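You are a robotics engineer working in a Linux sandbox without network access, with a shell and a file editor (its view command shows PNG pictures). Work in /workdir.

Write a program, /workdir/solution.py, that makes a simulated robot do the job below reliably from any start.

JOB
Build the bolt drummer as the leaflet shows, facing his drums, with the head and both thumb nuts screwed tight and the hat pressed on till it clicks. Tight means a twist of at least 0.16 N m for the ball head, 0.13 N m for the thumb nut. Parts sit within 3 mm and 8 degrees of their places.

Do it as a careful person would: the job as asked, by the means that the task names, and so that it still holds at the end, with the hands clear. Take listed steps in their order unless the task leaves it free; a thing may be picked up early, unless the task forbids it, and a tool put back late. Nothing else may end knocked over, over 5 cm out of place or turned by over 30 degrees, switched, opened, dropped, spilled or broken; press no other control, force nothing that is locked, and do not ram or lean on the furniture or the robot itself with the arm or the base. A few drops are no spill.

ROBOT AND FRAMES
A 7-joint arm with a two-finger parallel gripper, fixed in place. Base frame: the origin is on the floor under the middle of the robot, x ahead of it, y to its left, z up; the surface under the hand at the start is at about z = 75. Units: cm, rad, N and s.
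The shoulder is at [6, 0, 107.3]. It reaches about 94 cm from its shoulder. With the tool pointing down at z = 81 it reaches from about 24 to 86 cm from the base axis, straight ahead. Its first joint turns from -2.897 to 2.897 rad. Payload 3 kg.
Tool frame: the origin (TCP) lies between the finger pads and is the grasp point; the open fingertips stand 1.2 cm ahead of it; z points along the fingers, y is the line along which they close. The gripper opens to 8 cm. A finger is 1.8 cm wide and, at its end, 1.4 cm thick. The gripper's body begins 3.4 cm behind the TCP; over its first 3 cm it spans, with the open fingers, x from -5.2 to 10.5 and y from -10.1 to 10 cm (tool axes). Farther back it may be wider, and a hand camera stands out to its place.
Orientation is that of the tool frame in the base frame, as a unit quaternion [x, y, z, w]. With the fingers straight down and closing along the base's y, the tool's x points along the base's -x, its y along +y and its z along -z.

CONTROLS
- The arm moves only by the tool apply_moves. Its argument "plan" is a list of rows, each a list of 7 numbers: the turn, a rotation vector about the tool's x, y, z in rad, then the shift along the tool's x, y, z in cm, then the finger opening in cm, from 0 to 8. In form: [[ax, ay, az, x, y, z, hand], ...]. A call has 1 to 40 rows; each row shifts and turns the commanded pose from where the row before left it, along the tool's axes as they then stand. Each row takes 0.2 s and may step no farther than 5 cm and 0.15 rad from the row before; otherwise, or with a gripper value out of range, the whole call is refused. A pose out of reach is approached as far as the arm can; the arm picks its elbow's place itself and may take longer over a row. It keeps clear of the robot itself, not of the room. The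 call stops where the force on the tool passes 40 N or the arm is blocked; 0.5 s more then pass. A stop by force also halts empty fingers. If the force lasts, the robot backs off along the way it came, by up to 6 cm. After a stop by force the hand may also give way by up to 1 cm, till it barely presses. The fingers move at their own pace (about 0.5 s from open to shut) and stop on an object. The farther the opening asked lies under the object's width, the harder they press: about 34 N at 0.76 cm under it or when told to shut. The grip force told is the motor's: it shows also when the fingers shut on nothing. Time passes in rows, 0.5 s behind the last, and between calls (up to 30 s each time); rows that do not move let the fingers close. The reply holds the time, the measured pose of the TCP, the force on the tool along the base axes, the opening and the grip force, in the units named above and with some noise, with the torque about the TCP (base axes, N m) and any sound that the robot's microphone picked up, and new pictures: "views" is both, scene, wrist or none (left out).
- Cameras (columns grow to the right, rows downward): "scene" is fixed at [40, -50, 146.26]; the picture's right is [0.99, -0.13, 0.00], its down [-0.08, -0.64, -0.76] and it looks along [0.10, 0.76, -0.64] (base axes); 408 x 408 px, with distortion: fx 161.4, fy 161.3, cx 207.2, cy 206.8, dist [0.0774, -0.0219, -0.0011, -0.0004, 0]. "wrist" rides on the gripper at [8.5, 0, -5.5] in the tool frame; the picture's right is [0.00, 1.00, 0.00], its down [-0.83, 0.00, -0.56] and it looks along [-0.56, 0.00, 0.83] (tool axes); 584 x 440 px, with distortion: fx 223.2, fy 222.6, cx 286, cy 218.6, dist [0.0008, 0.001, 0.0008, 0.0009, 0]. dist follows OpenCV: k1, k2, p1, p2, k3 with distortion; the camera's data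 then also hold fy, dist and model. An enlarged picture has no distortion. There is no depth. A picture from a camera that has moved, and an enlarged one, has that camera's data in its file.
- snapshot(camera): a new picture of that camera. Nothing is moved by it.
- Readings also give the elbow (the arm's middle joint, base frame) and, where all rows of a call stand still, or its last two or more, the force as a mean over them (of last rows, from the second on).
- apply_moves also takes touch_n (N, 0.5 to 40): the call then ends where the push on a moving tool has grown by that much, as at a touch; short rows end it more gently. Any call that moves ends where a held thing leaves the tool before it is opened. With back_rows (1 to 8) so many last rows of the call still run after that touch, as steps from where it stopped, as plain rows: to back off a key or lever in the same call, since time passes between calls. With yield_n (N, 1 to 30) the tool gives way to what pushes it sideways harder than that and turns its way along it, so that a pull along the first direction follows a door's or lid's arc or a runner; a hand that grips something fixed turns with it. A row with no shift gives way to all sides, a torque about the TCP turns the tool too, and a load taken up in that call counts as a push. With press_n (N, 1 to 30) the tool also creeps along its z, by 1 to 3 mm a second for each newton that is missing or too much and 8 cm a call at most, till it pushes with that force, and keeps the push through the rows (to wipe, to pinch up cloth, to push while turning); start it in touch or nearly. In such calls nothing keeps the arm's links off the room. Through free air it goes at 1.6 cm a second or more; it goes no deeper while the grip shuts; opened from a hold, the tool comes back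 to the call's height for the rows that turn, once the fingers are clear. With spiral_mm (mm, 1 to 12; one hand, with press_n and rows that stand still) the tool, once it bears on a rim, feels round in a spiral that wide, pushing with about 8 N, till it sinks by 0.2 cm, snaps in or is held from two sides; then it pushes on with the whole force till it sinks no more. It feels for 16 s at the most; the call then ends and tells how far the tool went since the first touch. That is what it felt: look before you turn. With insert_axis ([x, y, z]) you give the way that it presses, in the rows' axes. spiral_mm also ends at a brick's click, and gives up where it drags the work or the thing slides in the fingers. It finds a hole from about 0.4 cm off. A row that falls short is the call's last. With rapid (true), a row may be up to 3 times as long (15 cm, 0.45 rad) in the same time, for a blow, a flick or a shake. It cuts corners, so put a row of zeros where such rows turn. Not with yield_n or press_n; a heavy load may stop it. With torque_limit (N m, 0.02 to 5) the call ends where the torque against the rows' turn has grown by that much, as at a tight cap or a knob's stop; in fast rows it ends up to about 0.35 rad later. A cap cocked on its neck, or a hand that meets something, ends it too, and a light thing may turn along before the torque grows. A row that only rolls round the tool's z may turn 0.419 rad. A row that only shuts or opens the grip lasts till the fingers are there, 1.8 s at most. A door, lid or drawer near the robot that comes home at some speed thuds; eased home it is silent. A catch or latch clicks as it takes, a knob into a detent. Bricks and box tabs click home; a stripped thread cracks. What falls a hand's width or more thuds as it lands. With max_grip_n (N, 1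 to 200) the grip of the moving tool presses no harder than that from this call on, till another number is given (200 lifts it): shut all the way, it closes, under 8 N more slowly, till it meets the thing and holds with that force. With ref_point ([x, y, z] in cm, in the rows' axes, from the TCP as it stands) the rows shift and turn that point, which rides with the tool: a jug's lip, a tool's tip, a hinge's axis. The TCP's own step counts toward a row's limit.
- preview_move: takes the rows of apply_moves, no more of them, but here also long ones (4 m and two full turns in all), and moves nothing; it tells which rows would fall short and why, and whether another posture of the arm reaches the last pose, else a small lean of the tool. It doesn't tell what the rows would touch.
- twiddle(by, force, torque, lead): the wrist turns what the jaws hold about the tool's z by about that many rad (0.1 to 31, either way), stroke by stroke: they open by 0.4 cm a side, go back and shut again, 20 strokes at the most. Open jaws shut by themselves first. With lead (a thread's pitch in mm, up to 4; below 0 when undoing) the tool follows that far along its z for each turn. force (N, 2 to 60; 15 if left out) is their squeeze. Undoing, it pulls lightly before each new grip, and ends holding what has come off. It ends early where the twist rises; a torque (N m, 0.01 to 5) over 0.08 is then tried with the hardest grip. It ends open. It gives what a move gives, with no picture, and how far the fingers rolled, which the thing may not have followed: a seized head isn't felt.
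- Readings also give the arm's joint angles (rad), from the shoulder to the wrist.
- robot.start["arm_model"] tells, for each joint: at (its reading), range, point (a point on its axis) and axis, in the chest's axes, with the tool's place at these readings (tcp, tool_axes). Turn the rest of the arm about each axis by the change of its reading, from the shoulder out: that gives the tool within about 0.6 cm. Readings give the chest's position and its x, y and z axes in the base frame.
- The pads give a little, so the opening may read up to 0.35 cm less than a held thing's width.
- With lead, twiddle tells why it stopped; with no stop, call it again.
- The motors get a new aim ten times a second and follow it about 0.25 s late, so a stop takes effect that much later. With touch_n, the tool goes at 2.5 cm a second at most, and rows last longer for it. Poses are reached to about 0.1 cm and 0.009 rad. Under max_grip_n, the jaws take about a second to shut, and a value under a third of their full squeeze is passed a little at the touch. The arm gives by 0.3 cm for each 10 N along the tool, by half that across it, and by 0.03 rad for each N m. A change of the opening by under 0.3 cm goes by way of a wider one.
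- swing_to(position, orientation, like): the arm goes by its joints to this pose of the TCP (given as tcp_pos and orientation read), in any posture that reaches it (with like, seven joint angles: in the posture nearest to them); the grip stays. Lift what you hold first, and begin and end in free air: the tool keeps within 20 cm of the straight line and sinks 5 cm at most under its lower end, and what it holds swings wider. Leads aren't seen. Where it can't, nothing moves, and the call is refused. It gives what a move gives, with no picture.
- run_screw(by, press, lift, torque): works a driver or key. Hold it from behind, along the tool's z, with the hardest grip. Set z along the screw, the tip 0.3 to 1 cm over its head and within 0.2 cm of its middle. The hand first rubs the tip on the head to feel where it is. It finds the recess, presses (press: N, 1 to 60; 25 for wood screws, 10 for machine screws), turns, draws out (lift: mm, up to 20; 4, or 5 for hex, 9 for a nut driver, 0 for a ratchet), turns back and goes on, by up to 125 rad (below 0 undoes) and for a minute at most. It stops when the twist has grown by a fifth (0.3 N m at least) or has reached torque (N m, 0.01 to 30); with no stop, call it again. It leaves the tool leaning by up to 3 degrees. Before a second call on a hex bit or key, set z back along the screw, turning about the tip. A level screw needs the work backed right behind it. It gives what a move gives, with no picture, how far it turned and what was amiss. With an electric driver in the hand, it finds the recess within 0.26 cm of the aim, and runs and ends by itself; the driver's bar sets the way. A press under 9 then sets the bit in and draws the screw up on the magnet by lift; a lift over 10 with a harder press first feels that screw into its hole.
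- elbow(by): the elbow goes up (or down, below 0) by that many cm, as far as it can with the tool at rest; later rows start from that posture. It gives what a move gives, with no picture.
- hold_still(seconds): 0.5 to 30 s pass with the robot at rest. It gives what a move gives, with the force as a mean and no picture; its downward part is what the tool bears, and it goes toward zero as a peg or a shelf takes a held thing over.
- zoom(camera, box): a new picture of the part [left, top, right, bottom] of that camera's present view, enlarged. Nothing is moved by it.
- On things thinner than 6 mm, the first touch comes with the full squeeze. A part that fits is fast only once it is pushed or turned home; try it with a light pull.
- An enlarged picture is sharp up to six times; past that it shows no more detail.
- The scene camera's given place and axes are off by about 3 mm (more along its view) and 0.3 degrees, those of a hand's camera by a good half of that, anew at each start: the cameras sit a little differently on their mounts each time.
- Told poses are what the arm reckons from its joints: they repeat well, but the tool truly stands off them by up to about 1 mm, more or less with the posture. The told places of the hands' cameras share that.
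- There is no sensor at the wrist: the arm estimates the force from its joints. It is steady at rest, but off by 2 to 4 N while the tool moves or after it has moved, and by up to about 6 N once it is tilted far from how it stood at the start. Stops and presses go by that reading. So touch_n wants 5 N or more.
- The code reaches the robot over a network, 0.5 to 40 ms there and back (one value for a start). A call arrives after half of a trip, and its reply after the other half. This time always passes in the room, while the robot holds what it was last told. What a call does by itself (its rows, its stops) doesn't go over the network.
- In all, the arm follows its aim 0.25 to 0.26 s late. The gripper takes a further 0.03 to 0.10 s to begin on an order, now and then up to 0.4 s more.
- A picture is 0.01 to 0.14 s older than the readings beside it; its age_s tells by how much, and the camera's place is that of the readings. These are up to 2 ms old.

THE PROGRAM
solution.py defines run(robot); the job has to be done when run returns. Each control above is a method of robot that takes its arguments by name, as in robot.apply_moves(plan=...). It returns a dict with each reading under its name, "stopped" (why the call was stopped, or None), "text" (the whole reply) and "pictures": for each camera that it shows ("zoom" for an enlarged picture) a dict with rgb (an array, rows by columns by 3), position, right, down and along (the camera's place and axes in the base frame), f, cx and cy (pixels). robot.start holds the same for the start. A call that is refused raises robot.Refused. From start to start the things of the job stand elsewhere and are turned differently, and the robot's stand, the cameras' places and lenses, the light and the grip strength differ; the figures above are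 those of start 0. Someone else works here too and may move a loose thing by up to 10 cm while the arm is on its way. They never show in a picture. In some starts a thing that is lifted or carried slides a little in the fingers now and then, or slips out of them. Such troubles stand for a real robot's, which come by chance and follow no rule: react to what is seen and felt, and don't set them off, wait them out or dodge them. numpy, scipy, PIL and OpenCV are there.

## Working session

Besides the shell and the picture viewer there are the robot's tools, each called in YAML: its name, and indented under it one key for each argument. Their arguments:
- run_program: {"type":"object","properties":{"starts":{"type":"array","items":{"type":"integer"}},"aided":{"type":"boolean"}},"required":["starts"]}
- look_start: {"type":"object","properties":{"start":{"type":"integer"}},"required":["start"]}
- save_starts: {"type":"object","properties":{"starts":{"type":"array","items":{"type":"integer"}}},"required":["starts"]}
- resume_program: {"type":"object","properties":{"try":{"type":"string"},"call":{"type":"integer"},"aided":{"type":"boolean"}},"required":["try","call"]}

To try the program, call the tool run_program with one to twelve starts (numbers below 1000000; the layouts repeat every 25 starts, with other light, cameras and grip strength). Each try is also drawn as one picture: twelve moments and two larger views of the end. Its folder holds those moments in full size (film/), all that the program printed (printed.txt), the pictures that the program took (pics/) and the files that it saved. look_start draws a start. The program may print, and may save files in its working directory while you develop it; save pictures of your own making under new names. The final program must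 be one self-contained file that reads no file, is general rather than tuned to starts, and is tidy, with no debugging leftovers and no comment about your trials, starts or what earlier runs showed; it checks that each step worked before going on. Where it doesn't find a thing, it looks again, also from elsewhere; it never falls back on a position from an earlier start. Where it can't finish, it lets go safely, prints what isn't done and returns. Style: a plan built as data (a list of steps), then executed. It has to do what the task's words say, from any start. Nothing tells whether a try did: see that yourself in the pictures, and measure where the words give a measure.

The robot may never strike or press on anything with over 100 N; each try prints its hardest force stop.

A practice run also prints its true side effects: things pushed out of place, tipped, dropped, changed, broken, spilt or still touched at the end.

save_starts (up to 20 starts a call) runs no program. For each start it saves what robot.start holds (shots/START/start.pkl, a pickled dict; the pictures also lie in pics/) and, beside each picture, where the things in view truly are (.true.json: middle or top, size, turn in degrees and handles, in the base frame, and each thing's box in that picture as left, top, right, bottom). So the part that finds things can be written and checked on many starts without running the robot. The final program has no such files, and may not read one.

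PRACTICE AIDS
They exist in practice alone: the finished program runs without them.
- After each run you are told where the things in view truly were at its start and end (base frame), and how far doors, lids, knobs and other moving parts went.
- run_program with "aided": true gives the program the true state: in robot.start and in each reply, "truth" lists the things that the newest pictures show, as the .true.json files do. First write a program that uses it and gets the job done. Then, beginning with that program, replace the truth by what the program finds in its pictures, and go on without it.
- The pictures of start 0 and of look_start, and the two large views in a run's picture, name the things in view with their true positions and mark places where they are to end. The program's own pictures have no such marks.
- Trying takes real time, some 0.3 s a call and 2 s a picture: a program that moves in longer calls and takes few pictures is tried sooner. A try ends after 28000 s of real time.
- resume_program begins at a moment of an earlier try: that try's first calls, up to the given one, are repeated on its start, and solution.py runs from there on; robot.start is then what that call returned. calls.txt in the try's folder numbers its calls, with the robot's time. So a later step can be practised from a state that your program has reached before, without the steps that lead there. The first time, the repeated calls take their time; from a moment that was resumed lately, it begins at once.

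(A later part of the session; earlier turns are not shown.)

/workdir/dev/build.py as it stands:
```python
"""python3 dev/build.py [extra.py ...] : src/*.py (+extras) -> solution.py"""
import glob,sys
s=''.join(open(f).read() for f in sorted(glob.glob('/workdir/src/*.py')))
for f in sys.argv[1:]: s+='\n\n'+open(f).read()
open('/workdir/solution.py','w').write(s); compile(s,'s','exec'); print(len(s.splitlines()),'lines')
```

```bash
cd /workdir && cat src/f_reach.py src/g_arm.py src/h_bench.py
```

```text
# ---------------------------------------------------------------- what the arm can reach

SHOULDER = (6.0, 0.0, 0.0)  # from the chest
UPPER_ARM, FOREARM, WRIST_BACK, WRIST_ASIDE, FOREARM_BEND = 32.66, 39.28, 20.7, 8.8, deg(12.1)


def dot(a, b):
    return (a * b).sum(-1)


class Posture:
    """How the arm stands, with its elbow up, at each of some tool poses."""

    def __init__(self, tools, shoulder):
        x, z, tip = tools[..., :3, 0], tools[..., :3, 2], tools[..., :3, 3]
        aside = unit((tip - shoulder) * (1, 1, 0))
        for _ in range(6):
            self.wrist = tip - WRIST_BACK * z - WRIST_ASIDE * aside
            self.span, way = length(self.wrist - shoulder), unit(self.wrist - shoulder)
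            left = unit(np.cross(Z, way))
            cosine = (FOREARM ** 2 + self.span ** 2 - UPPER_ARM ** 2) / (2 * FOREARM * self.span)
            dip = (np.arccos(np.clip(cosine, -1, 1)) + FOREARM_BEND)[..., None]
            self.forearm = np.cos(dip) * way - np.sin(dip) * np.cross(way, left)
            aside = unit(self.forearm - dot(self.forearm, z)[..., None] * z)
        self.hinge = np.cross(aside, z)
        self.bend = np.arccos(np.clip(dot(self.forearm, z), -1, 1))
        self.swivel = np.arccos(np.clip(dot(self.hinge, left), -1, 1))
        self.roll = wrap(np.arctan2(dot(np.cross(x, aside), z), -dot(x, aside)) + 0.78) - 0.78

    @property
    def strain(self):
        """How awkward it is; infinite where the arm can't take it or would touch the room."""
        nearness = np.stack([(self.span - 67) / 4.8, (38 - self.span) / 12, (0.6 - self.bend) / 0.4,
                             (self.swivel - 1.1) / 0.85, (self.roll - 1.2) / 0.8, (-2.75 - self.roll) / 0.8])
        strain = (1.3 * np.maximum(nearness, 0) ** 2 + 100 * np.maximum(nearness - 0.75, 0) ** 2).sum(0)
        links = np.stack([self.wrist + 7 * self.hinge, self.wrist - 7 * self.hinge, self.wrist - 14 * self.forearm])
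        gap = np.min([block.distance(links).min(0) for block in NEIGHBOURS] + [links[..., 2].min(0) - 78], 0)
        return np.where((nearness.max(0) < 1) & (gap > 7), strain, np.inf)


def way_between(a, b, shoulder):
    """Tool poses from a to b that turn the wrist the way that stays within its range."""
    def split(pose):
        lean = aligning(-Z, pose[:3, 2])
        x = (inverse(lean) @ pose)[:3, 0]
        roll = Posture(pose, shoulder).roll
        return cv2.Rodrigues(lean[:3, :3])[0][:, 0], roll + wrap(azimuth(pose[:3, 3]) - np.arctan2(-x[1], -x[0]) - roll)

    def azimuth(point):
        return np.arctan2(point[1] - shoulder[1], point[0] - shoulder[0])

    (lean_a, roll_a), (lean_b, roll_b) = split(a), split(b)
    count = 2 + int(max(length(b[:3, 3] - a[:3, 3]) / 4, (abs(roll_b - roll_a) + length(lean_a) + length(lean_b)) / 0.12))
    for straightening in (0, 1):
        poses = []
        for t in np.linspace(0, 1, count):
            point = (1 - t) * a[:3, 3] + t * b[:3, 3]
            lean = ((1 - t) * lean_a + t * lean_b) * (1 - straightening * np.sin(np.pi * t))
            poses.append(shift(*point) @ turn(lean) @ downward(azimuth(point) - (1 - t) * roll_a - t * roll_b, (0, 0, 0)))
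        if np.isfinite(Posture(np.array(poses), shoulder).strain).all():
            break
    return poses


# ---------------------------------------------------------------- keeping clear

def rise_past(planes, points):
    """How far a convex body must rise to leave all of some points behind it."""
    up = np.where(np.abs(planes[:, 2]) < 1e-6, 1e-6, planes[:, 2])
    crossings = (points @ planes[:, :3].T + planes[:, 3]) / up
    enters, leaves = crossings[:, up > 0].max(1), crossings[:, up < 0].min(1)
    return leaves[enters < leaves].max(initial=-np.inf)


class Room:
    """The things that the hand keeps clear of: the fixed ones and the given bodies."""

    def __init__(self, bodies):
        self.points = np.vstack([carry(pose, shape.cloud) for shape, pose in FITTINGS + bodies])

    def plus(self, body):
        room = Room([body])
        room.points = np.vstack([self.points, carry(body[1], body[0].cloud)])
        return room

    def near(self, corners, margin):
        low, high = corners.min(0) - margin, corners.max(0) + margin
        x, y, z = self.points.T
        return self.points[(z > low[2]) & (x > low[0]) & (x < high[0]) & (y > low[1]) & (y < high[1])]

    def rise(self, tool, blocks, margin):
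        """How far some blocks that ride on the tool must rise to be clear, there and all the way up."""
        needed = 0.0
        for block in blocks:
            rim, normals = carry(tool, block.rim), block.planes[:, :3] @ tool[:3, :3].T
            planes = np.column_stack([normals, block.planes[:, 3] - normals @ tool[:3, 3] - margin])
            needed = max(needed, rise_past(planes, self.near(rim, margin)),
                         (ground_under(rim, margin) + margin - rim[:, 2]).max())
            for neighbour in NEIGHBOURS:
                if neighbour.distance(rim).min() < margin:
                    needed = max(needed, rise_past(neighbour.planes * (1, 1, -1, 1) - (0, 0, 0, margin), rim * (1, 1, -1)))
        return needed

    def headroom(self, tool, opening, margin=0.1):
        """How far the hand must rise to be clear; its body keeps more distance than its fingers."""
        return max(self.rise(tool, fingers(round(opening, 1)).solids, margin), self.rise(tool, HAND, margin + 0.2))

    def hides(self, point, camera):
        """Whether a camera misses a point, or sees it behind something that stands apart from it."""
        sight = Rod(point + 4 * unit(camera.eye - point), camera.eye, 0.4)
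        return bool(not camera.shows(point, 20) or sight.distance(self.points).min() < 0)

    def touches(self, tool, blocks, margin):
        back = inverse(tool)
        return any(block.distance(carry(back, self.near(carry(tool, block.rim), margin))).min(initial=np.inf) < margin
                   for block in blocks)


# ---------------------------------------------------------------- the arm

class Setback(Exception):
    """Something did not go as planned; the step can be taken up anew."""


class Failure(Exception):
    """The job can't go on."""


class Arm:
    """Moves the tool and takes pictures, reckoning in the frame of origin."""

    def __init__(self, robot):
        self.robot, self.reading = robot, dict(robot.start)
        self.origin, self.correction, self.opening, self.clicked = np.eye(4), np.eye(4), 8.0, False
        self.lens = robot.snapshot(camera="wrist")["pictures"]["wrist"]
        self.mount = inverse(self.tool) @ told_pose(self.lens)

    def call(self, control, **arguments):
        try:
            reply = getattr(self.robot, control)(**arguments)
        except self.robot.Refused as refusal:
            raise Setback(str(refusal)) from refusal
        self.reading.update(reply)
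        self.clicked |= any(line.startswith("heard") and ("snap" in line or "click" in line)
                            for line in reply["text"].splitlines())
        return reply

    @property
    def tool(self):
        axes = Rotation.from_quat(self.reading["orientation"]).as_matrix().T
        return inverse(self.origin) @ frame(*axes, self.reading["tcp_pos"])

    @property
    def shoulder(self):
        return carry(inverse(self.origin), np.add(self.reading["chest position"], SHOULDER))

    @property
    def width(self):
        return self.reading["grip_width"]

    @property
    def shut(self):
        """Whether the fingers have closed on nothing."""
        return self.width < 0.06

    @property
    def fingers(self):
        return fingers(round(self.width, 1)), self.tool

    def strain(self, tools):
        return Posture(np.asarray(tools), self.shoulder).strain

    def rows(self, start, end, pace):
        """A straight way from one pose to another."""
        way, rotation = end[:3, 3] - start[:3, 3], turn_between(start, end)
        count = int(max(1, np.ceil(length(way) / pace), np.ceil(length(rotation) / 0.14)))
        return [[*rotation / count, *way @ (start @ turn(rotation * i / count))[:3, :3] / count, self.opening]
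                for i in range(count)]

    def rest(self, count=1):
        return [[0.0] * 6 + [self.opening]] * int(count)

    def run_rows(self, rows, **options):
        """Tells whether all rows ran without a stop."""
        for first in range(0, len(rows), 40):
            if self.call("apply_moves", plan=np.array(rows[first:first + 40]).tolist(), **options)["stopped"]:
                return False
        return True

    def move(self, *poses, pace=4.5):
        """Goes through some poses in free air."""
        poses, rows = [self.tool, *poses], []
        for a, b in zip(poses, poses[1:]):
            upright = length((b - a)[:2, 3]) < 0.3 < abs(b[2, 3] - a[2, 3])
            rows += self.rest(upright and bool(rows)) + self.rows(a, b, pace) + self.rest(upright)
        if not self.run_rows(rows + self.rest(not upright)):
            raise Setback(self.reading["stopped"])

    def settle(self, pose):
        """Takes up the small rest of the way to a pose."""
        for _ in range(4):
            if length(self.tool[:3, 3] - pose[:3, 3]) < 0.05 and length(turn_between(self.tool, pose)) < 0.008:
                return
            self.move(pose)
        if length(self.tool[:3, 3] - pose[:3, 3]) > 0.2 or length(turn_between(self.tool, pose)) > 0.03:
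            raise Setback("the arm falls short of its aim")

    def feel(self, pose, pace):
        """Goes slowly to a pose, and tells whether it got there without meeting anything."""
        for _ in range(6):
            before = self.tool[:3, 3]
            if self.run_rows(self.rows(self.tool, pose, pace), touch_n=7):
                return True
            if length(self.tool[:3, 3] - before) < 0.15 or self.shut:
                break
        return False

    def rise(self, height, pace=2.0):
        self.move(shift(z=height) @ self.tool, pace=pace)

    def travel(self, goal, room, load=()):
        """Goes to a pose over the things in the room; load are blocks that ride on the tool."""
        poses = way_between(self.tool, goal, self.shoulder)
        ends, opening = (poses[0][2, 3], goal[2, 3]), max(self.opening, self.width)
        poses = [shift(z=min(ends) - pose[2, 3]) @ pose for pose in poses]
        needed = min(ends) + np.array([max(room.headroom(pose, opening, 1.2), room.rise(pose, load, 1.5)) for pose in poses])
        needed[[0, -1]] = np.maximum(needed[[0, -1]], ends)
        spacing = length((poses[1] - poses[0])[:2, 3]) + 8 * length(turn_between(poses[0], poses[1]))
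        apart = np.abs(np.subtract.outer(*[np.arange(len(poses))] * 2))
        heights = (needed - 0.5 * spacing * np.maximum(apart - 1, 0)).max(1)
        poses = [shift(z=height - pose[2, 3]) @ pose for pose, height in zip(poses, heights)]
        self.move(*poses, pace=3.0 if load else 4.8)
        if length(self.tool[:3, 3] - poses[-1][:3, 3]) > 1.0 or length(turn_between(self.tool, goal)) > 0.08:
            raise Setback("the arm falls short of its aim")
        if heights[-1] > goal[2, 3] + 0.1:
            self.move(goal, pace=3.0)

    @property
    def crooked(self):
        """Whether the elbow has strayed from over the way to the wrist."""
        way = Posture(self.tool, self.shoulder).wrist - self.shoulder
        aside = unit(np.cross(Z, way)) @ (carry(inverse(self.origin), self.reading["elbow"]) - self.shoulder)
        return abs(aside) > 8 or abs(self.reading["joint angles"][2]) > 1.3

    def straighten(self):
        """Goes to a place high over the desk's near side, in a posture with the elbow up."""
        self.rise(max(103 - self.tool[2, 3], 0), pace=4.0)
        out = unit(-self.shoulder * (1, 1, 0))
        home = downward(np.arctan2(out[1], out[0]), (*(self.shoulder + 48 * out)[:2], 104))
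        self.move(*way_between(self.tool, home, self.shoulder))
        home = self.origin @ home
        self.call("swing_to", position=home[:3, 3].tolist(),
                  orientation=Rotation.from_matrix(home[:3, :3]).as_quat().tolist(),
                  like=[float(np.arctan2(-home[1, 0], -home[0, 0])), 0, 0, 2.3, 0, 0.9, 0])

    def grip(self, opening, **options):
        self.opening = float(np.clip(opening, 0, 8))
        self.run_rows(self.rest(2), **options)

    def camera(self, tool):
        return View(self.lens, tool @ self.mount @ self.correction)

    def look(self, points):
        """A picture by the wrist camera, enlarged so as to hold these points."""
        camera = self.camera(self.tool)
        pixels, whole = camera.project(points), camera.size / 2
        low, high = np.clip(pixels.min(0), 0, 2 * whole), np.clip(pixels.max(0), 0, 2 * whole)
        half = np.clip(((high - low) / 2 / whole).max(), 1 / 6, 1) * whole
        middle = np.clip((low + high) / 2, half, 2 * whole - half)
        reply = self.robot.zoom(camera="wrist", box=[*map(float, middle - half), *map(float, middle + half)])
        return self.view(reply["pictures"]["zoom"], [self.fingers])

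    def view(self, picture, covers=()):
        return View(picture, inverse(self.origin) @ told_pose(picture) @ self.correction, covers)

    def calibrate(self):
        """Finds how the wrist camera truly sits from where it sees the open fingers; tells whether it did."""
        tool, pads = self.tool, pad_edges(self.width)
        views = [self.look(carry(tool, [(0.3, side * (self.width / 2 + 0.5), -0.2)])) for side in (-1, 1)]
        views, camera = [self.view(view.picture) for view in views], views[0].pose
        seen = sweep(pads, [tool], views, camera[:3, :3].T * [[0.6], [0.6], [0.9]], 0.08)
        match = fit(pads, seen, views, loose(0.001, 0.25, camera), 0.1, pivot=camera[:3, 3])
        if match.support > 0.5:
            self.correction = self.correction @ inverse(camera) @ tool @ inverse(match.pose) @ camera
        return match.support > 0.5


# ---------------------------------------------------------------- keeping track of the parts

AHEAD = deg(90)
WHOLE_DESK, WIDER_DESK = ((-47, 35), (FRONT, 21.5)), ((-60, 45), (FRONT, 23))
STATIONS = [((-10, -2.5, 101.5), (10, -2.5, 101.5)),  # pairs of places to look at a patch from
            ((7, -9, 98), (-7, 3, 98)),
            ((-9, -9, 97), (6, 4, 99))]


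def about(point, radius):
    return point + corners((-radius, radius), (-radius, radius), (-0.6 * radius, 0.6 * radius))


def levelled(pose):
    """The level frame that puts the plinth where this pose of the board does."""
    yaw = turn(Z * np.arctan2(pose[1, 0], pose[0, 0]))
    return shift(*carry(pose, PLINTH.centre) - carry(yaw, PLINTH.centre)) @ yaw


def camera_turn(views, places):
    """How the camera is turned on its mount, from the places where views from several sides put one point."""
    slopes = np.array([view.pose[:3, :3] @ np.cross(np.eye(3), carry(inverse(view.pose), place)).T
                       for view, place in zip(views, places)])
    slopes, errors = (slopes - slopes.mean(0)).reshape(-1, 3), (np.mean(places, 0) - places).ravel()
    return turn(np.linalg.solve(slopes.T @ slopes + 100 * np.eye(3), slopes.T @ errors))


class Bench:
    """What lies loose, what is built, and the looking that finds it out."""

    def __init__(self, arm, names):
        self.arm, self.names, self.loose, self.built, self.mistaken = arm, names, [], [], []
        self.viewpoints = cycle(STATIONS)

    def bodies(self, without=None):
        return [part.body for part in self.loose + self.built if part is not without]

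    def room(self, without=None):
        return Room(self.bodies(without))

    @property
    def unbuilt(self):
        return Counter(self.names) - Counter(part.name for part in self.built)

    @property
    def missing(self):
        return list((self.unbuilt - Counter(part.name for part in self.loose)).elements())

    def strike_off(self, part):
        self.loose.remove(part)
        self.mistaken.append(part)

    def enter(self, part):
        """Lists a part as loose; where that is one too many, the least likely other goes, and its place is told."""
        others = sorted((other for other in self.loose if other.name == part.name), key=lambda other: other.worth)
        self.loose.append(part)
        if len(others) >= self.unbuilt[part.name]:
            self.strike_off(others[0])
            return others[0].middle

    def find_board(self):
        """Puts the arm's origin on the board, and calibrates the camera."""
        arm = self.arm
        scene = arm.robot.start["pictures"]["scene"]
        views = [View(picture, told_pose(picture)) for picture in (scene, arm.lens)]
        for azimuth in (0, 0.9, -0.9, None):
            if (board := board_in(views)) is not None:
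                break
            if azimuth is None:
                raise Failure("the board is not to be seen")
            arm.move(*way_between(arm.tool, turn(Z * azimuth) @ downward(0, (50, 0, 115)), arm.shoulder))
            views.append(arm.look(about(arm.tool[:3, 3], 100)))
        arm.origin = board
        arm.straighten()
        if not any(self.measure_board(np.array([0, -5, rise])) for rise in (0, -3, 3)):
            raise Failure("the board can't be measured")

    def measure_board(self, middle):
        """Looks at the board from four places to settle its pose and the camera's; tells whether that held up."""
        arm, whole, close = self.arm, [], []
        for station in self.stations(middle, [(-12, -7, 101), (12, -7, 101), (12, 7, 98), (-12, 7, 98)]):
            self.visit(station)
            whole += [arm.look(BASE.cloud)] if len(whole) < 2 else []
            close.append(arm.look(about(PLINTH.centre, 9)))
        if (board := board_in(whole)) is None:
            return False
        board = fit(BASE, board, whole, loose((0.002, 0.002, 0.03), (0.6, 0.6, 0.2)), 1.2).pose
        places = [carry(fit(PLINTH, board, [view], loose(0.004, 0.3), 0.5).pose, PLINTH.centre) for view in close]
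        arm.correction = arm.correction @ camera_turn(close, places)
        if not arm.calibrate():
            return False
        views = [arm.view(view.picture) for view in whole + close]
        match = fit(BASE, board, views, loose((0.002, 0.002, 0.02), 0.4), 0.8)
        arm.origin = arm.origin @ levelled(match.pose)
        return match.support > 0.3

    def stations(self, middle, offsets):
        """Tool poses at these offsets from a place, drawn toward the arm till it takes them with ease."""
        poses = np.array([downward(AHEAD, middle + offset) for offset in offsets])
        away = (middle - self.arm.shoulder) * (1, 1, 0)
        ways = [shift(*unit(away) * np.sign(50 - length(away)) * way) @ poses for way in range(40)]
        return min(ways, key=lambda way: max(self.arm.strain(way).max(), 0.3))

    def visit(self, station):
        """Takes the hand to a place to look from, or as near to it as the arm gets."""
        for again in (False, True):
            if again or self.arm.crooked:
                self.arm.straighten()
            with suppress(Setback):
                return self.arm.travel(station, self.room())

    def take_stock(self):
        """Looks over the desk for all parts; once more, from elsewhere, where some were not seen."""
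        for _ in range(2):
            if self.missing:
                self.survey(*WHOLE_DESK)

    def find(self, name, last_seen=None):
        """A loose part of that name; it is looked for near where it was last seen, then everywhere."""
        if last_seen is not None and name in self.missing:
            self.survey(*(np.clip(middle + np.array([-13, 13]), *span) for middle, span in zip(last_seen, WIDER_DESK)))
        for patch in (WHOLE_DESK, WHOLE_DESK, WIDER_DESK, None):
            if parts := [part for part in self.loose if part.name == name]:
                return min(parts, key=lambda part: -part.worth if last_seen is None else length(part.middle - last_seen))
            if patch:
                self.survey(*patch)
        raise Failure(f"the {name} is nowhere to be seen")

    def survey(self, x, y):
        """Looks over a patch of the desk, tile by tile, for the parts that are missing or in doubt."""
        xs, ys = (np.linspace(*span, 1 + int(np.ceil((span[1] - span[0]) / size))) for span, size in ((x, 21), (y, 15)))
        tiles = [(a, b) for row, b in enumerate(zip(ys, ys[1:])) for a in list(zip(xs, xs[1:]))[::(-1) ** row]]
        candidates = [part for part in self.loose if not part.certain
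                      and x[0] < part.middle[0] < x[1] and y[0] < part.middle[1] < y[1]]
        known = [part.body for part in self.loose + self.built if part not in candidates]
        wanted, doubted, sure = self.missing, list(candidates), []
        names = wanted + [part.name for part in doubted]
        offsets, self.arm.opening = next(self.viewpoints), 8.0
        for a, b in tiles:
            views = []
            for station in self.stations(np.array([np.mean(a), np.mean(b), 0]), offsets):
                self.visit(station)
                views.append(self.arm.look(corners((a[0] - 2.5, a[1] + 2.5), (b[0] - 2.5, b[1] + 2.5), (DESK + 2,))))
            found = recognise(views, a, b, sorted(set(names)), known + [part.body for part in sure])
            candidates += [part for part in found if not any(part.name == other.name and not part.certain
                           and length(part.middle - other.middle) < 0.5 for other in self.mistaken)]
            sure = [part for part in picked_out(candidates, names) if part.certain]
            if not Counter(wanted) - Counter(part.name for part in sure):
                break
        self.loose = [part for part in self.loose if part not in doubted] + picked_out(candidates, names)
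```

```bash
cd /workdir && cat src/i_plan.py src/k_job.py
```

```text
# ---------------------------------------------------------------- planning how to move a part

PAD_POINTS = [(0, 0.2, 0), (0, 0.5, 0.05), (0, 0.8, 0.2),  # where on a pad a part may lie: x, z and cost
              (0.3, 0.7, 0.25), (-0.3, 0.7, 0.25), (0.58, 0.88, 0.6), (-0.58, 0.88, 0.6)]
PAD_TIP_POINTS = [(0, 1.05, 1.5), (0.7, 1.02, 2), (-0.7, 1.02, 2)]  # for thin parts that lie flat
PAD_EDGE_POINTS = [(0, 0.6, 0), (0, 1.0, 0.6), (0.68, 1.0, 0.9), (-0.68, 1.0, 0.9)]
CLEARANCES = [(1.6, 0.3, 0), (1.4, 0.1, 0.3), (2.6, 0.1, 0.4),  # spare opening, distance to be kept, and cost
              (0.7, 0.1, 0.8), (0.6, 0.01, 2.5)]
LETTING_GO = 0.8  # how far the fingers open to let go
GRAZE = 0.3  # how much lower than is clear of the ground the fingertips may be sent for a pick


class Seat(NamedTuple):
    """Where a part is to be put."""
    pose: np.ndarray
    lead: float = 0.0  # how far above that it first meets its post
    slack: float = 0.0

    @property
    def drop(self):
        """How far it may slide down by itself."""
        return max(self.lead - 1.0, 0.1) + self.slack


class Grasp(NamedTuple):
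    pose: np.ndarray  # of the tool as it comes, in the part's frame
    closed: np.ndarray  # the same, once the part has settled between the fingers
    pinch: tuple  # where between the pads it is then, in the tool's frame
    width: float
    span: float  # what the fingers must go round
    cost: float


class Picks(NamedTuple):
    """The grasps that may suit a part where it lies."""
    grasps: list
    bounds: np.ndarray  # the least that each may cost
    best: callable  # tells for an index the true cost, and the grasp at the best of the part's like sides


class Move(NamedTuple):
    cost: float
    grasp: Grasp
    seat: Seat


def grasps_at(kind, pinches, pad_points):
    grasps = []
    for middle, way, width, cost, skew in pinches:
        span = width / np.cos(skew) + 2 * abs(np.tan(skew))
        for side in (1, -1) if kind.sides == 1 else (1,):
            across = shift(*middle) @ aligning(Y, side * way)
            skewed = shift(*middle) @ turn(X * skew) @ shift(*np.negative(middle))
            for pitch, (x, z, pad_cost) in product(deg(np.arange(0, 360, 7.5)), pad_points):
                closed = across @ turn(Y * pitch) @ shift(-x, 0, -z)
                grasps.append(Grasp(skewed @ closed, closed, (x, 0, z), width, span, cost + pad_cost))
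    return grasps


@cache
def sure_grasps(kind):
    return grasps_at(kind, kind.pinches, PAD_POINTS + PAD_TIP_POINTS * (kind.height < 0.5))


@cache
def all_grasps(kind):
    return sure_grasps(kind) + grasps_at(kind, kind.handles, PAD_EDGE_POINTS)


def cheapest(bounds, cost_of, enough):
    """The least (cost, index, detail) by cost_of, trying indices in the order of lower bounds for their costs."""
    best = np.inf, None, None
    for index in np.argsort(bounds):
        if bounds[index] >= best[0] or not enough:
            break
        cost, detail = cost_of(index)
        enough -= np.isfinite(cost)
        best = (cost, index, detail) if cost < best[0] else best
    return best


class Planner:
    """Finds grasps that suit both where a part lies and where it goes; room is all but that part."""

    def __init__(self, kind, room, shoulder, shunned=()):
        self.kind, self.room, self.shoulder, self.shunned = kind, room, shoulder, shunned
        self.corners = np.vstack([block.faces.reshape(-1, 3) for block in HAND[:3]])
        self.corners = np.vstack([np.unique(self.corners, axis=0), corners((-0.9, 0.9), (-1.5, 1.5), (1.2,))])

    def lowness(self, tools):
        """How far some tool poses must rise to be clear of the ground."""
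        points = self.corners @ tools[:, :3, :3].transpose(0, 2, 1) + tools[:, None, :3, 3]
        return (ground_under(points) + 0.1 - points[..., 2]).max(-1, initial=0)

    def bounds(self, tools, drop=GRAZE):
        """The least that some tool poses cost: for their lean, the arm's strain and their height over the ground."""
        lean, bounds = np.arccos(np.clip(-tools[..., 2, 2], -1, 1)), np.full(tools.shape[:-2], np.inf)
        tools, fair = tools[lean < deg(65)], lean < deg(65)
        costs = Posture(tools, self.shoulder).strain + (lean[fair] / 0.6) ** 2
        bounds[fair] = np.where(self.lowness(tools) > drop, np.inf, costs)
        return bounds

    def pick_cost(self, tool, grasp, room):
        """What a pick costs for its tightness, and the opening to come down with."""
        cost = sum(1.5 for other in self.shunned if np.abs(other - tool).max() < 0.4)
        if (low := self.lowness(tool[None])[0]) > 0:
            cost, tool = cost + 2 + 3 * low, shift(z=low + 0.01) @ tool
        if not (room.touches(tool, fingers(round(grasp.span + 0.3, 1)).solids, 0.08)
                or self.room.touches(tool, fingers(round(grasp.width - 0.1, 1)).solids, 0.05)):
            for spare, margin, tightness in CLEARANCES:
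                if grasp.span + spare <= 8.2 and room.headroom(tool, min(grasp.span + spare, 8), margin) <= 0:
                    return cost + tightness, min(grasp.span + spare, 8)
        return np.inf, None

    def opening(self, part, grasp):
        """The opening to come down with for a grasp; None where it can't be taken."""
        tool = part.pose @ grasp.pose
        if np.isfinite(self.bounds(tool[None])[0]):
            return self.pick_cost(tool, grasp, self.room.plus(part.body))[1]

    def put_cost(self, tool, width, seat):
        """What putting a part costs for how far above its seat the hand must stop, and that height."""
        height = self.room.headroom(tool, width + LETTING_GO, 0.12)
        if height <= seat.drop:
            height = max(height, self.room.rise(tool, fingers(round(width, 1)).solids, 0.12))
        return (height * (0.3 if self.kind.sides else 0.12) if height <= seat.drop else np.inf), height

    def best_put(self, tools, bounds, width, seat):
        def cost_of(i):
            cost, height = self.put_cost(tools[i], width, seat)
            return bounds[i] + cost, height
        return cheapest(bounds, cost_of, 5)

    def put(self, held, width, seat, near=None):
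        """For a part held so: the cost, its pose on the seat and the height to let go at. Near is a tool pose to keep to."""
        poses = seat.pose @ self.kind.alike
        tools = poses @ inverse(held)
        bounds = self.bounds(tools, seat.drop)
        if near is not None:
            bounds += 3 * np.minimum(np.abs(tools - near)[:, :3, :3].max((1, 2)), 0.3)
        cost, index, height = self.best_put(tools, bounds, width, seat)
        return cost, None if index is None else poses[index], height

    def options(self, pose, tools, drop=GRAZE):
        """Some tool poses in the part's frame (rows), on a part in all its like poses (columns), and their bounds."""
        tools = (pose @ self.kind.alike)[None] @ np.reshape(tools, (-1, 1, 4, 4))
        return tools, self.bounds(tools, drop)

    def picks(self, pose, grasps):
        tools, bounds = self.options(pose, [grasp.pose for grasp in grasps])
        bounds += np.array([[grasp.cost] for grasp in grasps])
        fair, room = np.flatnonzero(np.isfinite(bounds).any(1)), self.room.plus((self.kind.shape, pose))

        @cache
        def best(index):
            g = fair[index]
            cost, i, _ = cheapest(bounds[g], lambda i: (bounds[g, i] + self.pick_cost(tools[g, i], grasps[g], room)[0], 0), 5)
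            alike = self.kind.alike[i or 0]
            return cost, grasps[g]._replace(pose=alike @ grasps[g].pose, closed=alike @ grasps[g].closed)

        return Picks([grasps[g] for g in fair], bounds[fair].min(1), best)

    def floor(self, picks, seat):
        """The least that a move with one of some picks to a seat may cost."""
        bounds = self.options(seat.pose, [grasp.closed for grasp in picks.grasps], seat.drop)[1]
        return (picks.bounds + bounds.min(1)).min(initial=np.inf)

    def move(self, picks, seat):
        """The best move with one of some picks straight to a seat, or None."""
        tools, bounds = self.options(seat.pose, [grasp.closed for grasp in picks.grasps], seat.drop)

        def cost_of(g):
            putting = self.best_put(tools[g], bounds[g], picks.grasps[g].width, seat)[0]
            picking, grasp = picks.best(g) if np.isfinite(putting) else (np.inf, None)
            return picking + putting, grasp

        cost, _, grasp = cheapest(picks.bounds + bounds.min(1), cost_of, 25)
        return grasp and Move(cost, grasp, seat)

    def free_spots(self):
        """Some places on the board with room for the part, the best first."""
        grid = np.stack(np.meshgrid(np.arange(-30, 31, 1.5), np.arange(-11, 12, 1.5), [BOARD]), -1).reshape(-1, 3)
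        free = np.minimum(KDTree(self.room.points[:, :2]).query(grid[:, :2])[0], PLATE_BLOCK.distance(grid + 0.5 * Z))
        worth = np.where(free > self.kind.shape.radius + 1, np.minimum(free, 7), -np.inf)
        worth -= np.abs(length((grid - self.shoulder)[:, :2]) - 62) / 6
        spots = []
        for _ in range(3):
            spots.append(grid[worth.argmax()])
            worth[length(grid - spots[-1]) < 10] -= 10
        return spots

    def stops(self, downs, slack=0.0):
        """Seats on free places for the part with one of some directions down."""
        return [Seat(shift(*spot) @ posture, slack=slack) for spot in self.free_spots()
                for postures in map(self.kind.postures, downs) for posture in postures[::1 + len(postures) // 14]]

    def detour(self, picks, seat):
        """The best first move of two that take the part to a seat by way of a free place, at the cost of both."""
        stops = self.stops(self.kind.stands or self.kind.rests[:2])
        onward = [self.picks(stop.pose, sure_grasps(self.kind)) for stop in stops]

        def cost_of(i):
            first = self.move(picks, stops[i])
            second = first and self.move(onward[i], seat)
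            return (first.cost + second.cost, first) if second else (np.inf, None)

        floors = np.array([self.floor(picks, stop) + self.floor(again, seat) for stop, again in zip(stops, onward)])
        cost, _, first = cheapest(floors, cost_of, 3)
        return first and first._replace(cost=cost)

    def toppling(self, picks, down, slack):
        """The best move that lets the part go on a free place, just over the board, with that direction down."""
        stops = self.stops([down], slack)

        def cost_of(i):
            move = self.move(picks, stops[i])
            return move.cost if move else np.inf, move

        return cheapest([self.floor(picks, stop) for stop in stops], cost_of, 3)[2]

    def plan(self, pose, seat):
        """The next move to make with a part that is to go to a seat, or None."""
        direct = self.move(self.picks(pose, sure_grasps(self.kind)), seat)
        if direct and direct.cost < 6:
            return direct
        picks = self.picks(pose, all_grasps(self.kind))
        detour = self.detour(picks, seat)
        if direct or detour:
            return detour if not direct or detour and detour.cost + 1 < direct.cost else direct
        return next(filter(None, (self.toppling(picks, down, slack) for slack in (2.5, 5) for down in self.kind.tips)), None)


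# ---------------------------------------------------------------- the job

def on(support, z, name, yaw=0.0, action="slide_on", thread=None):
    """The step that puts a part over a post or pin (x, y, top) down to height z."""
    x, y, top = support
    return Step(action, name, Seat(shift(x, y, z) @ turn(Z * yaw), top - z - KIT[name].mouth), thread)


CENTRE_POST, LEFT_POST, RIGHT_POST = (0, 8.8, 86.6), (-8.21, 6.6, 83.46), (8.21, 6.6, 84.49)
LEFT_PIN, RIGHT_PIN, CROWN = (-4.2, 3, 80.2), (4.2, 3, 80.2), (0, 8.8, 88.25)
HEAD_THREAD = Thread(pitch=0.125, entry=0.5, grip=1.75, spare=0.6, twist=0.16)
NUT_THREAD = Thread(pitch=0.1, entry=0.66, grip=1.42, spare=1.0, twist=0.13)

PLAN = [  # in the leaflet's order
    on(LEFT_PIN, PLATE, "brass sleeve"),
    on(RIGHT_PIN, PLATE, "brass sleeve"),
    on(CENTRE_POST, PLATE, "long nut"),
    Step("slide_on", "ball bearing", Seat(shift(0, 1.3, 78.73) @ turn(X * deg(90)), 0.7)),
    on(CENTRE_POST, 79.6, "wide washer"),
    on(RIGHT_PIN, 79.1, "six-sided drum"),
    on(LEFT_PIN, 79.1, "copper drum"),
    on(CENTRE_POST, 79.85, "leg nut", yaw=deg(1)),  # tightening the head turns both nuts back a little
    on(RIGHT_POST, PLATE, "tall sleeve"),
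    on(LEFT_POST, PLATE, "steel sleeve"),
    on(CENTRE_POST, 81.05, "coil spring"),
    on(LEFT_POST, 80.9, "small cymbal"),
    on(CENTRE_POST, 84.08, "arm nut", yaw=deg(2)),
    on(RIGHT_POST, 82.9, "large cymbal"),
    on(LEFT_POST, 81.35, "felt washer"),
    on(CENTRE_POST, 85.2, "ball head", action="screw_on", thread=HEAD_THREAD),
    on(LEFT_POST, 81.83, "small cymbal"),
    on(CROWN, 87.72, "hat", action="press_on"),
    on(LEFT_POST, 82.27, "thumb nut", action="screw_on", thread=NUT_THREAD),
    on(RIGHT_POST, 83.37, "thumb nut", action="screw_on", thread=NUT_THREAD),
]


def run(robot):
    arm, steps = Arm(robot), list(PLAN)
    builder = Builder(arm, Bench(arm, [step.name for step in steps]))
    try:
        builder.bench.find_board()
        builder.bench.take_stock()
        while steps:
            builder.do(steps[0])
            steps.pop(0)
        print("The drummer is built.")
    except (Failure, Setback) as reason:
        print(f"Stopped: {reason}. Not done: {', '.join(step.name for step in steps)}.")
    builder.recover()
    with suppress(Setback):
        arm.straighten()
```

```bash
cd /workdir && cat src/j_build.py
```

```text
# ---------------------------------------------------------------- handling the parts

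HARDEST = 200  # grip
SIDESTEPS = [(-6.5, 0, -1), (0, 6, -1), (0, -6, -1), (4, 0, -4)]  # to a second place to look from, in the tool's axes
SECOND_LOOKS = [(-4, -5, 8), (4, -5, 8)]  # from a post's tip
NUDGES = [(0, 0), (0.1, 0), (-0.1, 0), (0, 0.1), (0, -0.1)]  # tries at a post, along and across the camera's view


class Hold(NamedTuple):
    """A part in the fingers."""
    name: str
    pose: np.ndarray  # in the tool's frame
    width: float
    pinch: tuple

    @property
    def kind(self):
        return KIT[self.name]

    @property
    def load(self):
        cloud = self.kind.shape.cloud
        return [Block(carry(self.pose, corners(*zip(cloud.min(0), cloud.max(0)))))]


class Handler:
    """Picks parts up and puts them down."""

    def __init__(self, arm, bench):
        self.arm, self.bench, self.hold, self.shunned, self.last_seen = arm, bench, None, [], None

    def planner(self, name, part=None):
        return Planner(KIT[name], self.bench.room(part), self.arm.shoulder, self.shunned)

    def look_twice(self, near, points):
        """Views of some points from beside a tool pose (from two sides, if that pose hides them), then from the pose."""
        arm, room, load, views = self.arm, self.bench.room(), self.hold.load if self.hold else (), []
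        fars = [shift(z=3) @ near @ shift(*step) for step in SIDESTEPS]
        fars = [shift(z=max(room.headroom(far, 8, 1.2), room.rise(far, load, 1.5))) @ far for far in fars]
        *hidden, blind = [room.hides(points.mean(0), arm.camera(tool)) for tool in (*fars, near)]
        order = np.argsort(np.minimum(arm.strain(fars), 9) + (0, 0.8, 0.8, 1.5) + 3 * np.array(hidden))
        for pose in *(fars[i] for i in order[:1 + blind]), near:
            arm.travel(pose, room, load)
            views.append(arm.look(points))
        return views

    def fetch(self, name, seat):
        """Takes a loose part in a grasp that suits its seat; where there is none, it first lays the part otherwise."""
        for _ in range(4):
            if self.arm.crooked:
                self.arm.straighten()
            part = self.bench.find(name, self.last_seen)
            self.last_seen = part.middle
            move, opening = self.approach(part, seat)
            self.pick(part, move.grasp, opening)
            if move.seat is seat:
                return
            self.park(move.seat)
        raise Setback("it can't be laid so as to suit its seat")

    def plan(self, part, seat):
        return self.planner(part.name, part).plan(part.pose, seat)

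    def approach(self, part, seat):
        """Goes over a part and measures it there; tells the move to make with it, and the opening to take it with."""
        arm, move = self.arm, self.plan(part, seat)
        for _ in range(3):
            arm.opening = min(move.grasp.span + 2.5, 8) if move else 8.0
            near = shift(z=5) @ part.pose @ move.grasp.pose if move else self.bench.stations(part.middle, [Z * 8])[0]
            self.inspect(part, near)
            planner = self.planner(part.name, part)
            for again in (False, True):
                move = self.plan(part, seat) if again else move
                opening = move and planner.opening(part, move.grasp)
                if opening and np.abs(shift(z=5) @ part.pose @ move.grasp.pose - near)[:3, :3].max() < 0.3:
                    return move, opening
            if move is None:
                break
        raise Setback("there is no way to take it")

    def inspect(self, part, near):
        """Measures a loose part anew from close by; where it is not there, it is struck off."""
        bench, shape = self.bench, part.kind.shape
        views = self.look_twice(near, about(carry(part.pose, shape.centre), shape.radius + 1))
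        views, covers = [view.reduced(part.middle) for view in views], FITTINGS + bench.bodies(part)
        swept = sweep(shape, [part.pose], views, (1.2 * X, 1.2 * Y), 0.1, covers)
        seen = likelier(*(settled(part.name, pose, views, covers, 0.25) for pose in (part.pose, swept)))
        if seen.support < 0.4:
            seen = likelier(seen, *searched_about(part.middle, views, part.name, covers))
        for names, share in (([part.name], 1), (sorted(set(bench.unbuilt) - {part.name}), 1 / 3)):
            rivals = judged(guesses_about(part.middle, views, names, share), views, covers, 3)
            seen = likelier(seen, rivals[0]) if rivals else seen
        still_there = fit(seen.kind.shape, seen.pose, views[1:], loose(0.001, 0.05), 0.1, covers).support > 0.2
        if not (still_there and believable(seen, views, covers)):
            bench.strike_off(part)
            raise Setback("it is not where it was seen")
        if seen.name != part.name:
            bench.strike_off(part)
            self.last_seen = bench.enter(seen)
            raise Setback(f"that is a {seen.name}")
        part.pose, part.support, part.proof = seen.pose, seen.support, seen.proof

    def pick(self, part, grasp, opening):
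        arm, tool = self.arm, part.pose @ grasp.pose
        arm.opening = opening
        arm.move(shift(z=5) @ tool, shift(z=2.5) @ tool, pace=2.0)
        arm.settle(shift(z=2.5) @ tool)
        arm.feel(tool, 0.3)
        self.shunned.append(tool)
        if length(arm.tool[:3, 3] - tool[:3, 3]) > 0.3:
            raise Setback("the fingers met something on their way down")
        arm.grip(0, max_grip_n=part.kind.squeeze)
        if arm.shut or not grasp.width - 0.5 < arm.width < grasp.width + 0.35:
            arm.grip(opening)
            raise Setback("the fingers did not close on it")
        self.shunned.pop()
        self.bench.loose.remove(part)
        x, _, z = carry(inverse(arm.tool) @ tool, grasp.pinch) - grasp.pinch
        self.hold = Hold(part.name, shift(x, 0, z) @ inverse(grasp.closed), grasp.width, grasp.pinch)
        arm.rise(1.5, pace=0.5)
        self.check_hold()

    def check_hold(self):
        if self.arm.shut:
            self.hold, self.last_seen = None, self.arm.tool[:3, 3]
            raise Setback("it slipped from the fingers")

    def measure_hold(self, view):
        """Settles how the part lies in the fingers, where it may have slid or swung."""
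        tool, shape = self.arm.tool, self.hold.kind.shape
        pose, pinch, across = tool @ self.hold.pose, carry(tool, self.hold.pinch), tool[:3, 1]
        down, level = across * across[2] - Z, np.cross(across, Z)
        swung = [shift(*0.35 * down) @ nudged(pose, pinch, np.append(across * swing, np.zeros(3)))
                 for swing in np.arange(-0.7, 0.71, 0.07)]
        starts = pose, sweep(shape, swung, [view], [0.45 * down], 0.08), sweep(shape, [pose], [view], [0.6 * level], 0.08)
        freedom = loose((0.02, 0.06, 0.02), (0.1, 0.05, 0.1), tool)
        match = likelier(*(fit(shape, start, [view], freedom, 0.2, pivot=pinch) for start in starts), margin=1.5)
        if match.support > 0.2:
            self.hold = self.hold._replace(pose=inverse(tool) @ match.pose)

    def measure_post(self, views, tip):
        """Moves the arm's origin so that the post or stud with that tip is where the views show it."""
        shape, pose = next((part.body for part in self.bench.built if gap_to(tip, [part.body]) < 0.1), (PLINTH, HERE))
        covers = [body for body in self.bench.bodies() if body[0] is not shape]
        views[-1].covers.append((self.hold.kind.shape, self.arm.tool @ self.hold.pose))
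        swept = sweep(shape, [pose], views, (0.6 * X, 0.6 * Y), 0.06, covers)
        match = likelier(*(fit(shape, start, views, loose(0.001, 0.1), 0.15, covers, tip) for start in (pose, swept)))
        if match.support > 0.15:
            self.arm.origin = self.arm.origin @ shift(*(carry(match.pose @ inverse(pose), tip) - tip)[:2])

    def seating(self, seat, near=None):
        """The tool's pose with the held part on a seat, and how far above that to let go."""
        seat = seat._replace(slack=seat.slack + 0.3)
        _, pose, height = self.planner(self.hold.name).put(self.hold.pose, self.hold.width, seat, near)
        if pose is None:
            raise Setback("it lies in the fingers so that it can't be put there")
        return pose @ inverse(self.hold.pose), height

    def aim(self, seat):
        """Carries the part over a seat and measures both; tells their seating."""
        kind, tool = self.hold.kind, self.seating(seat, self.arm.tool if self.over(seat) else None)[0]
        trunk = carry(seat.pose, kind.trunk)
        tip, over = np.append(trunk.mean(0)[:2], trunk[:, 2].min() + seat.lead), shift(z=seat.lead + seat.slack + 1.6)
        views = self.look_twice(over @ tool, np.vstack([about(tip, 2.2), carry(over @ seat.pose, kind.shape.cloud)]))
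        self.check_hold()
        self.measure_hold(views[-1])
        if seat.lead:
            self.measure_post(views, tip)
        return self.seating(seat, tool)

    def over(self, seat):
        return length((self.arm.tool @ self.hold.pose - seat.pose)[:2, 3]) < 1

    def enter(self, seat):
        """Brings the held part onto the end of its post; tells their seating."""
        arm = self.arm
        for nudge in NUDGES:
            tool, height = self.aim(seat)
            along = unit((arm.camera(tool).eye - tool[:3, 3]) * (1, 1, 0))
            tool = shift(*nudge[0] * along + nudge[1] * np.cross(Z, along)) @ tool
            arm.move(shift(z=seat.lead + 1.6) @ tool, shift(z=seat.lead + 0.4) @ tool, pace=1.0)
            arm.settle(shift(z=seat.lead + 0.4) @ tool)
            arm.feel(shift(z=max(seat.lead - 0.7, height)) @ tool, 0.12)
            self.check_hold()
            if arm.tool[2, 3] - tool[2, 3] < seat.lead - min(0.42, 0.55 * seat.lead):
                return tool, height
            arm.move(shift(z=seat.lead + 1.6) @ tool, pace=1.0)
        raise Setback("it does not go onto its post")

    def let_go(self):
        """Opens the fingers and lifts them a little."""
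        self.arm.grip(self.arm.width + LETTING_GO + 0.08)
        self.hold = None
        self.arm.rise(1.5, pace=0.5)

    def park(self, seat):
        """Puts the held part down on the board; one that is to topple there counts as missing."""
        tool, height = self.aim(seat)
        self.arm.move(shift(z=seat.slack + 1.6) @ tool)
        self.arm.feel(shift(z=height + 0.03) @ tool, 0.15)
        self.check_hold()
        part = Part(self.hold.name, self.arm.tool @ self.hold.pose)
        self.bench.loose += [] if seat.slack else [part]
        self.last_seen = part.middle
        self.let_go()

    def set_down(self):
        """Puts the held part down on a free place of the board, however it lies in the fingers."""
        arm, room, hold = self.arm, self.bench.room(), self.hold
        spots = self.planner(hold.name).free_spots()
        cloud = carry(placed(arm.tool, np.zeros(3)) @ hold.pose, hold.kind.shape.cloud)
        tool = placed(arm.tool, -np.append(cloud.mean(0)[:2], cloud[:, 2].min() + 0.2))
        tools = [shift(*spot) @ turn(Z * yaw) @ tool for spot in spots for yaw in np.arange(-3, 3, 0.5)]
        heights = np.array([room.headroom(tool, hold.width + LETTING_GO) for tool in tools])
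        best = np.argmin(np.minimum(arm.strain(tools), 9) + 3 * heights)
        arm.travel(shift(z=heights[best] + 2) @ tools[best], room, hold.load)
        arm.feel(shift(z=heights[best]) @ tools[best], 0.2)
        self.last_seen = arm.tool[:3, 3]
        self.let_go()

    def recover(self):
        """Leaves the hand empty and clear of everything."""
        for _ in range(3):
            with suppress(Setback):
                if self.hold:
                    self.check_hold()
                    self.set_down()
                return self.arm.rise(max(self.bench.room().headroom(self.arm.tool, self.arm.width, 2.0), 3.0))
            with suppress(Setback):
                self.arm.straighten()


# ---------------------------------------------------------------- building

class Thread(NamedTuple):
    pitch: float
    entry: float  # how far above its seat the part takes
    grip: float  # how far above its seat the fingers turn it
    spare: float  # turns beyond its seat that quick strokes may go
    twist: float  # what it must hold against, in N m


class Step(NamedTuple):
    action: str  # a method of Builder
    name: str  # of the part
    seat: Seat
    thread: Thread = None


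class Builder(Handler):
    """Carries out steps."""

    def __init__(self, arm, bench):
        super().__init__(arm, bench)
        self.part = None  # the step's part, once it is on its post

    def do(self, step):
        self.part, self.shunned, self.last_seen = None, [], None
        for _ in range(7):
            try:
                return getattr(self, step.action)(step)
            except Setback as setback:
                print(f"{step.name}: {setback}")
                self.recover()
        raise Failure(f"the {step.name} could not be put on")

    def put_on(self, name, seat):
        """Fetches a part and lets it down its post, unless that is done."""
        if not self.part:
            self.fetch(name, seat)
            tool, height = self.enter(seat)
            self.arm.feel(shift(z=height + 0.03) @ tool, 0.3)
            self.leave(Part(name, tool @ self.hold.pose))

    def leave(self, part):
        self.part = part
        self.bench.built.append(part)
        self.let_go()

    def take_back(self, trouble, seen=True):
        """Counts the step's part as loose again, or as missing."""
        self.bench.built.remove(self.part)
        self.bench.loose += [self.part] * seen
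        self.part, self.last_seen = None, self.part.middle
        raise Setback(trouble)

    def gauge(self, seat, expected=0.3):
        """Tells how far the step's part is above a seat; where that is more than expected, it looks from elsewhere too."""
        arm, part, shape = self.arm, self.part, self.part.kind.shape
        arm.rise(max(seat.pose[2, 3] + seat.lead + part.kind.height + 2.5 - arm.tool[2, 3], 1.0))
        points = np.vstack([about(carry(shift(z=z) @ seat.pose, shape.centre), shape.radius) for z in (0, seat.lead)])
        covers = FITTINGS + self.bench.bodies(part)
        rest = shift(*carry(seat.pose, Z * part.kind.height / 2) - part.middle) @ part.pose
        yaws = np.arange(-0.5, 0.51, 0.1) if part.kind.sides else [0]
        guesses = [shift(z=seat.lead / 2) @ rest @ turn(Z * yaw) for yaw in yaws]
        freedom, heights = loose((0.02, 0.02, 0.08), (0.03, 0.03, 0.15)), []
        for station in None, *self.bench.stations(seat.pose[:3, 3] + seat.lead * Z, SECOND_LOOKS):
            if station is not None:
                self.bench.visit(station)
            view = arm.look(points)
            swept = sweep(shape, guesses, [view], [Z * (seat.lead / 2 + 0.3)], 0.06, covers)
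            match = likelier(*(fit(shape, pose, [view], freedom, 0.15, covers, pose[:3, 3]) for pose in (rest, swept)))
            if match.support > 0.22:
                part.pose = match.pose
                heights.append(part.middle[2] - carry(rest, Z * part.kind.height / 2)[2])
                if abs(heights[-1]) <= expected or len(heights) > 1:
                    break
        if not heights:
            self.take_back("it is not on its post", seen=False)
        return heights[-1]

    def slide_on(self, step):
        self.put_on(step.name, step.seat)
        if abs(self.gauge(step.seat)) > 0.3:
            self.take_back("it does not lie on its seat")
        if self.part.kind.sides == 1 and length(turn_between(step.seat.pose, self.part.pose)) > deg(4.5):
            self.take_back("it has turned on its way down")

    def press_on(self, step):
        arm = self.arm
        if not self.part:
            self.fetch(step.name, step.seat)
            arm.clicked = False
            tool, _ = self.enter(step.seat)
            self.press(shift(z=-0.8) @ tool)
            self.leave(Part(step.name, tool @ self.hold.pose))
        self.gauge(step.seat)
        if not arm.clicked:
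            top = self.bench.stations(carry(step.seat.pose, Z * self.part.kind.height), [Z * 1.2])[0]
            arm.opening = 0.0
            arm.travel(shift(z=1.5) @ top, self.bench.room())
            self.press(shift(z=-0.8) @ top)
            arm.rise(2.0)
        if not arm.clicked:
            raise Setback("it has not clicked")

    def press(self, limit):
        """Goes down in small steps till something clicks or bears hard, or down to a limit."""
        arm = self.arm
        free = arm.reading["ft_force"][2]
        for _ in range(int((arm.tool[2, 3] - limit[2, 3]) / 0.1)):
            if arm.clicked or arm.reading["ft_force"][2] - free > 20:
                return
            arm.run_rows(arm.rows(arm.tool, shift(z=-0.1) @ arm.tool, 1.0))

    def screw_on(self, step):
        seat, thread = step.seat, step.thread
        self.put_on(step.name, Seat(shift(z=thread.entry) @ seat.pose, seat.lead - thread.entry))
        height = self.gauge(seat, thread.entry + 0.3)
        wrench = Wrench(self.arm, self.bench.room(self.part), self.part, seat.pose[2, 3] + thread.grip)
        wrench.take_up(self.bench.room())
        wrench.run_down(2 * np.pi * ((thread.entry if height > 0.3 else max(height, 0)) / thread.pitch + thread.spare))
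        tight = wrench.tighten(thread.twist)
        self.arm.rise(1.5, pace=0.5)
        if not tight:
            raise Setback("it is not yet tight")
        if self.gauge(seat, 0.25) > 0.25:
            raise Setback("it binds above its seat")


class Wrench:
    """The upright hand turning a part on its post, stroke by stroke, within the angle that is free for it."""

    def __init__(self, arm, room, part, z):
        self.arm, width = arm, part.kind.pinches[0].width
        self.shut, self.opened = max(width - 1.0, 0), width + 0.6
        out = part.pose[:3, 3] - arm.shoulder
        tools = [downward(np.arctan2(out[1], out[0]) - roll, (*part.pose[:2, 3], z)) for roll in np.arange(-3.2, 1.7, 0.05)]
        free = np.isfinite(arm.strain(tools)) & [room.headroom(tool, self.opened, 0.15) <= 0 for tool in tools]
        runs = [list(run) for is_free, run in groupby(range(len(tools)), free.__getitem__) if is_free]
        run = max(runs, key=len, default=[])
        if len(run) < 8:
            raise Failure(f"there is no room to turn the {part.name}")
        spare = max((len(run) - 60) // 2, 0)
        self.start, self.angle = tools[run[spare]], 0.05 * (len(run) - 1 - 2 * spare)

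    def take_up(self, room):
        self.arm.opening = self.opened
        self.arm.travel(shift(z=3) @ self.start, room)
        self.arm.settle(shift(z=3) @ self.start)
        self.arm.grip(self.opened, max_grip_n=HARDEST)
        self.arm.feel(self.start, 0.3)
        self.arm.settle(self.start)

    def stroke(self, by):
        """The rows that grip, bear down a little and turn, then open and go back."""
        count = int(np.ceil(by / 0.4))
        forth = [(0, 0), (0, 0.06), *[(by / count, 0)] * count, (0, 0)]
        back = [(0, 0), (0, 0), (0, -0.06), *[(-by / count, 0)] * count, (0, 0)]
        return [[0, 0, roll, 0, 0, down, opening]
                for rows, opening in ((forth, self.shut), (back, self.opened)) for roll, down in rows]

    def run_down(self, angle):
        count = int(np.ceil(angle / self.angle))
        for _ in range(count):
            if not self.arm.run_rows(self.stroke(angle / count)):
                trouble = self.arm.reading["stopped"]
                self.arm.grip(self.opened)
                raise Setback(trouble)

    def tighten(self, twist):
        """Has the wrist try the part in the middle of the free angle; tells whether it held against that twist."""
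        stroke = min(self.angle, 0.6)
        for margin in (1.2, 1.1, 1.03):
            self.arm.move(self.start @ turn(Z * (self.angle - stroke) / 2))
            reply = self.arm.call("twiddle", by=stroke, force=60, torque=margin * twist)
            if "rose to the torque asked for" in reply["text"]:
                return True
        return False
```

```bash
cd /workdir && python3 dev/build.py && (python3 -m pyflakes solution.py 2>&1 | head; true) && python3 - <<'E'
import ast,re,collections
src=open('/workdir/solution.py').read()
t=ast.parse(src)
defs=[]
for n in ast.walk(t):
    if isinstance(n,(ast.FunctionDef,ast.ClassDef)): defs.append(n.name)
for n in t.body:
    if isinstance(n,ast.Assign):
        for tg in n.targets:
            for m in ast.walk(tg):
                if isinstance(m,ast.Name): defs.append(m.id)
    if isinstance(n,(ast.Import,ast.ImportFrom)):
        for a in n.names: defs.append(a.asname or a.name)
words=collections.Counter(re.findall(r'\w+',src))
print('unused:',[d for d in set(defs) if words[d]<2])
print('suspicious:',[w for w in ('truth','open','pickle','print','import') for w in [(w,words[w])]])
print('longest line',max(map(len,src.splitlines())))
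E
grep -n "print(\|open(" solution.py; md5sum solution.py; cp solution.py dev/old/solution_v9.py
```

```text
2156 lines
python3.13: No module named pyflakes
unused: []
suspicious: [('truth', 0), ('open', 3), ('pickle', 0), ('print', 3), ('import', 11)]
longest line 126
1956:                print(f"{step.name}: {setback}")
2151:        print("The drummer is built.")
2153:        print(f"Stopped: {reason}. Not done: {', '.join(step.name for step in steps)}.")
e0b7d07b01bebc5c2886eb26c10493b3  solution.py
```

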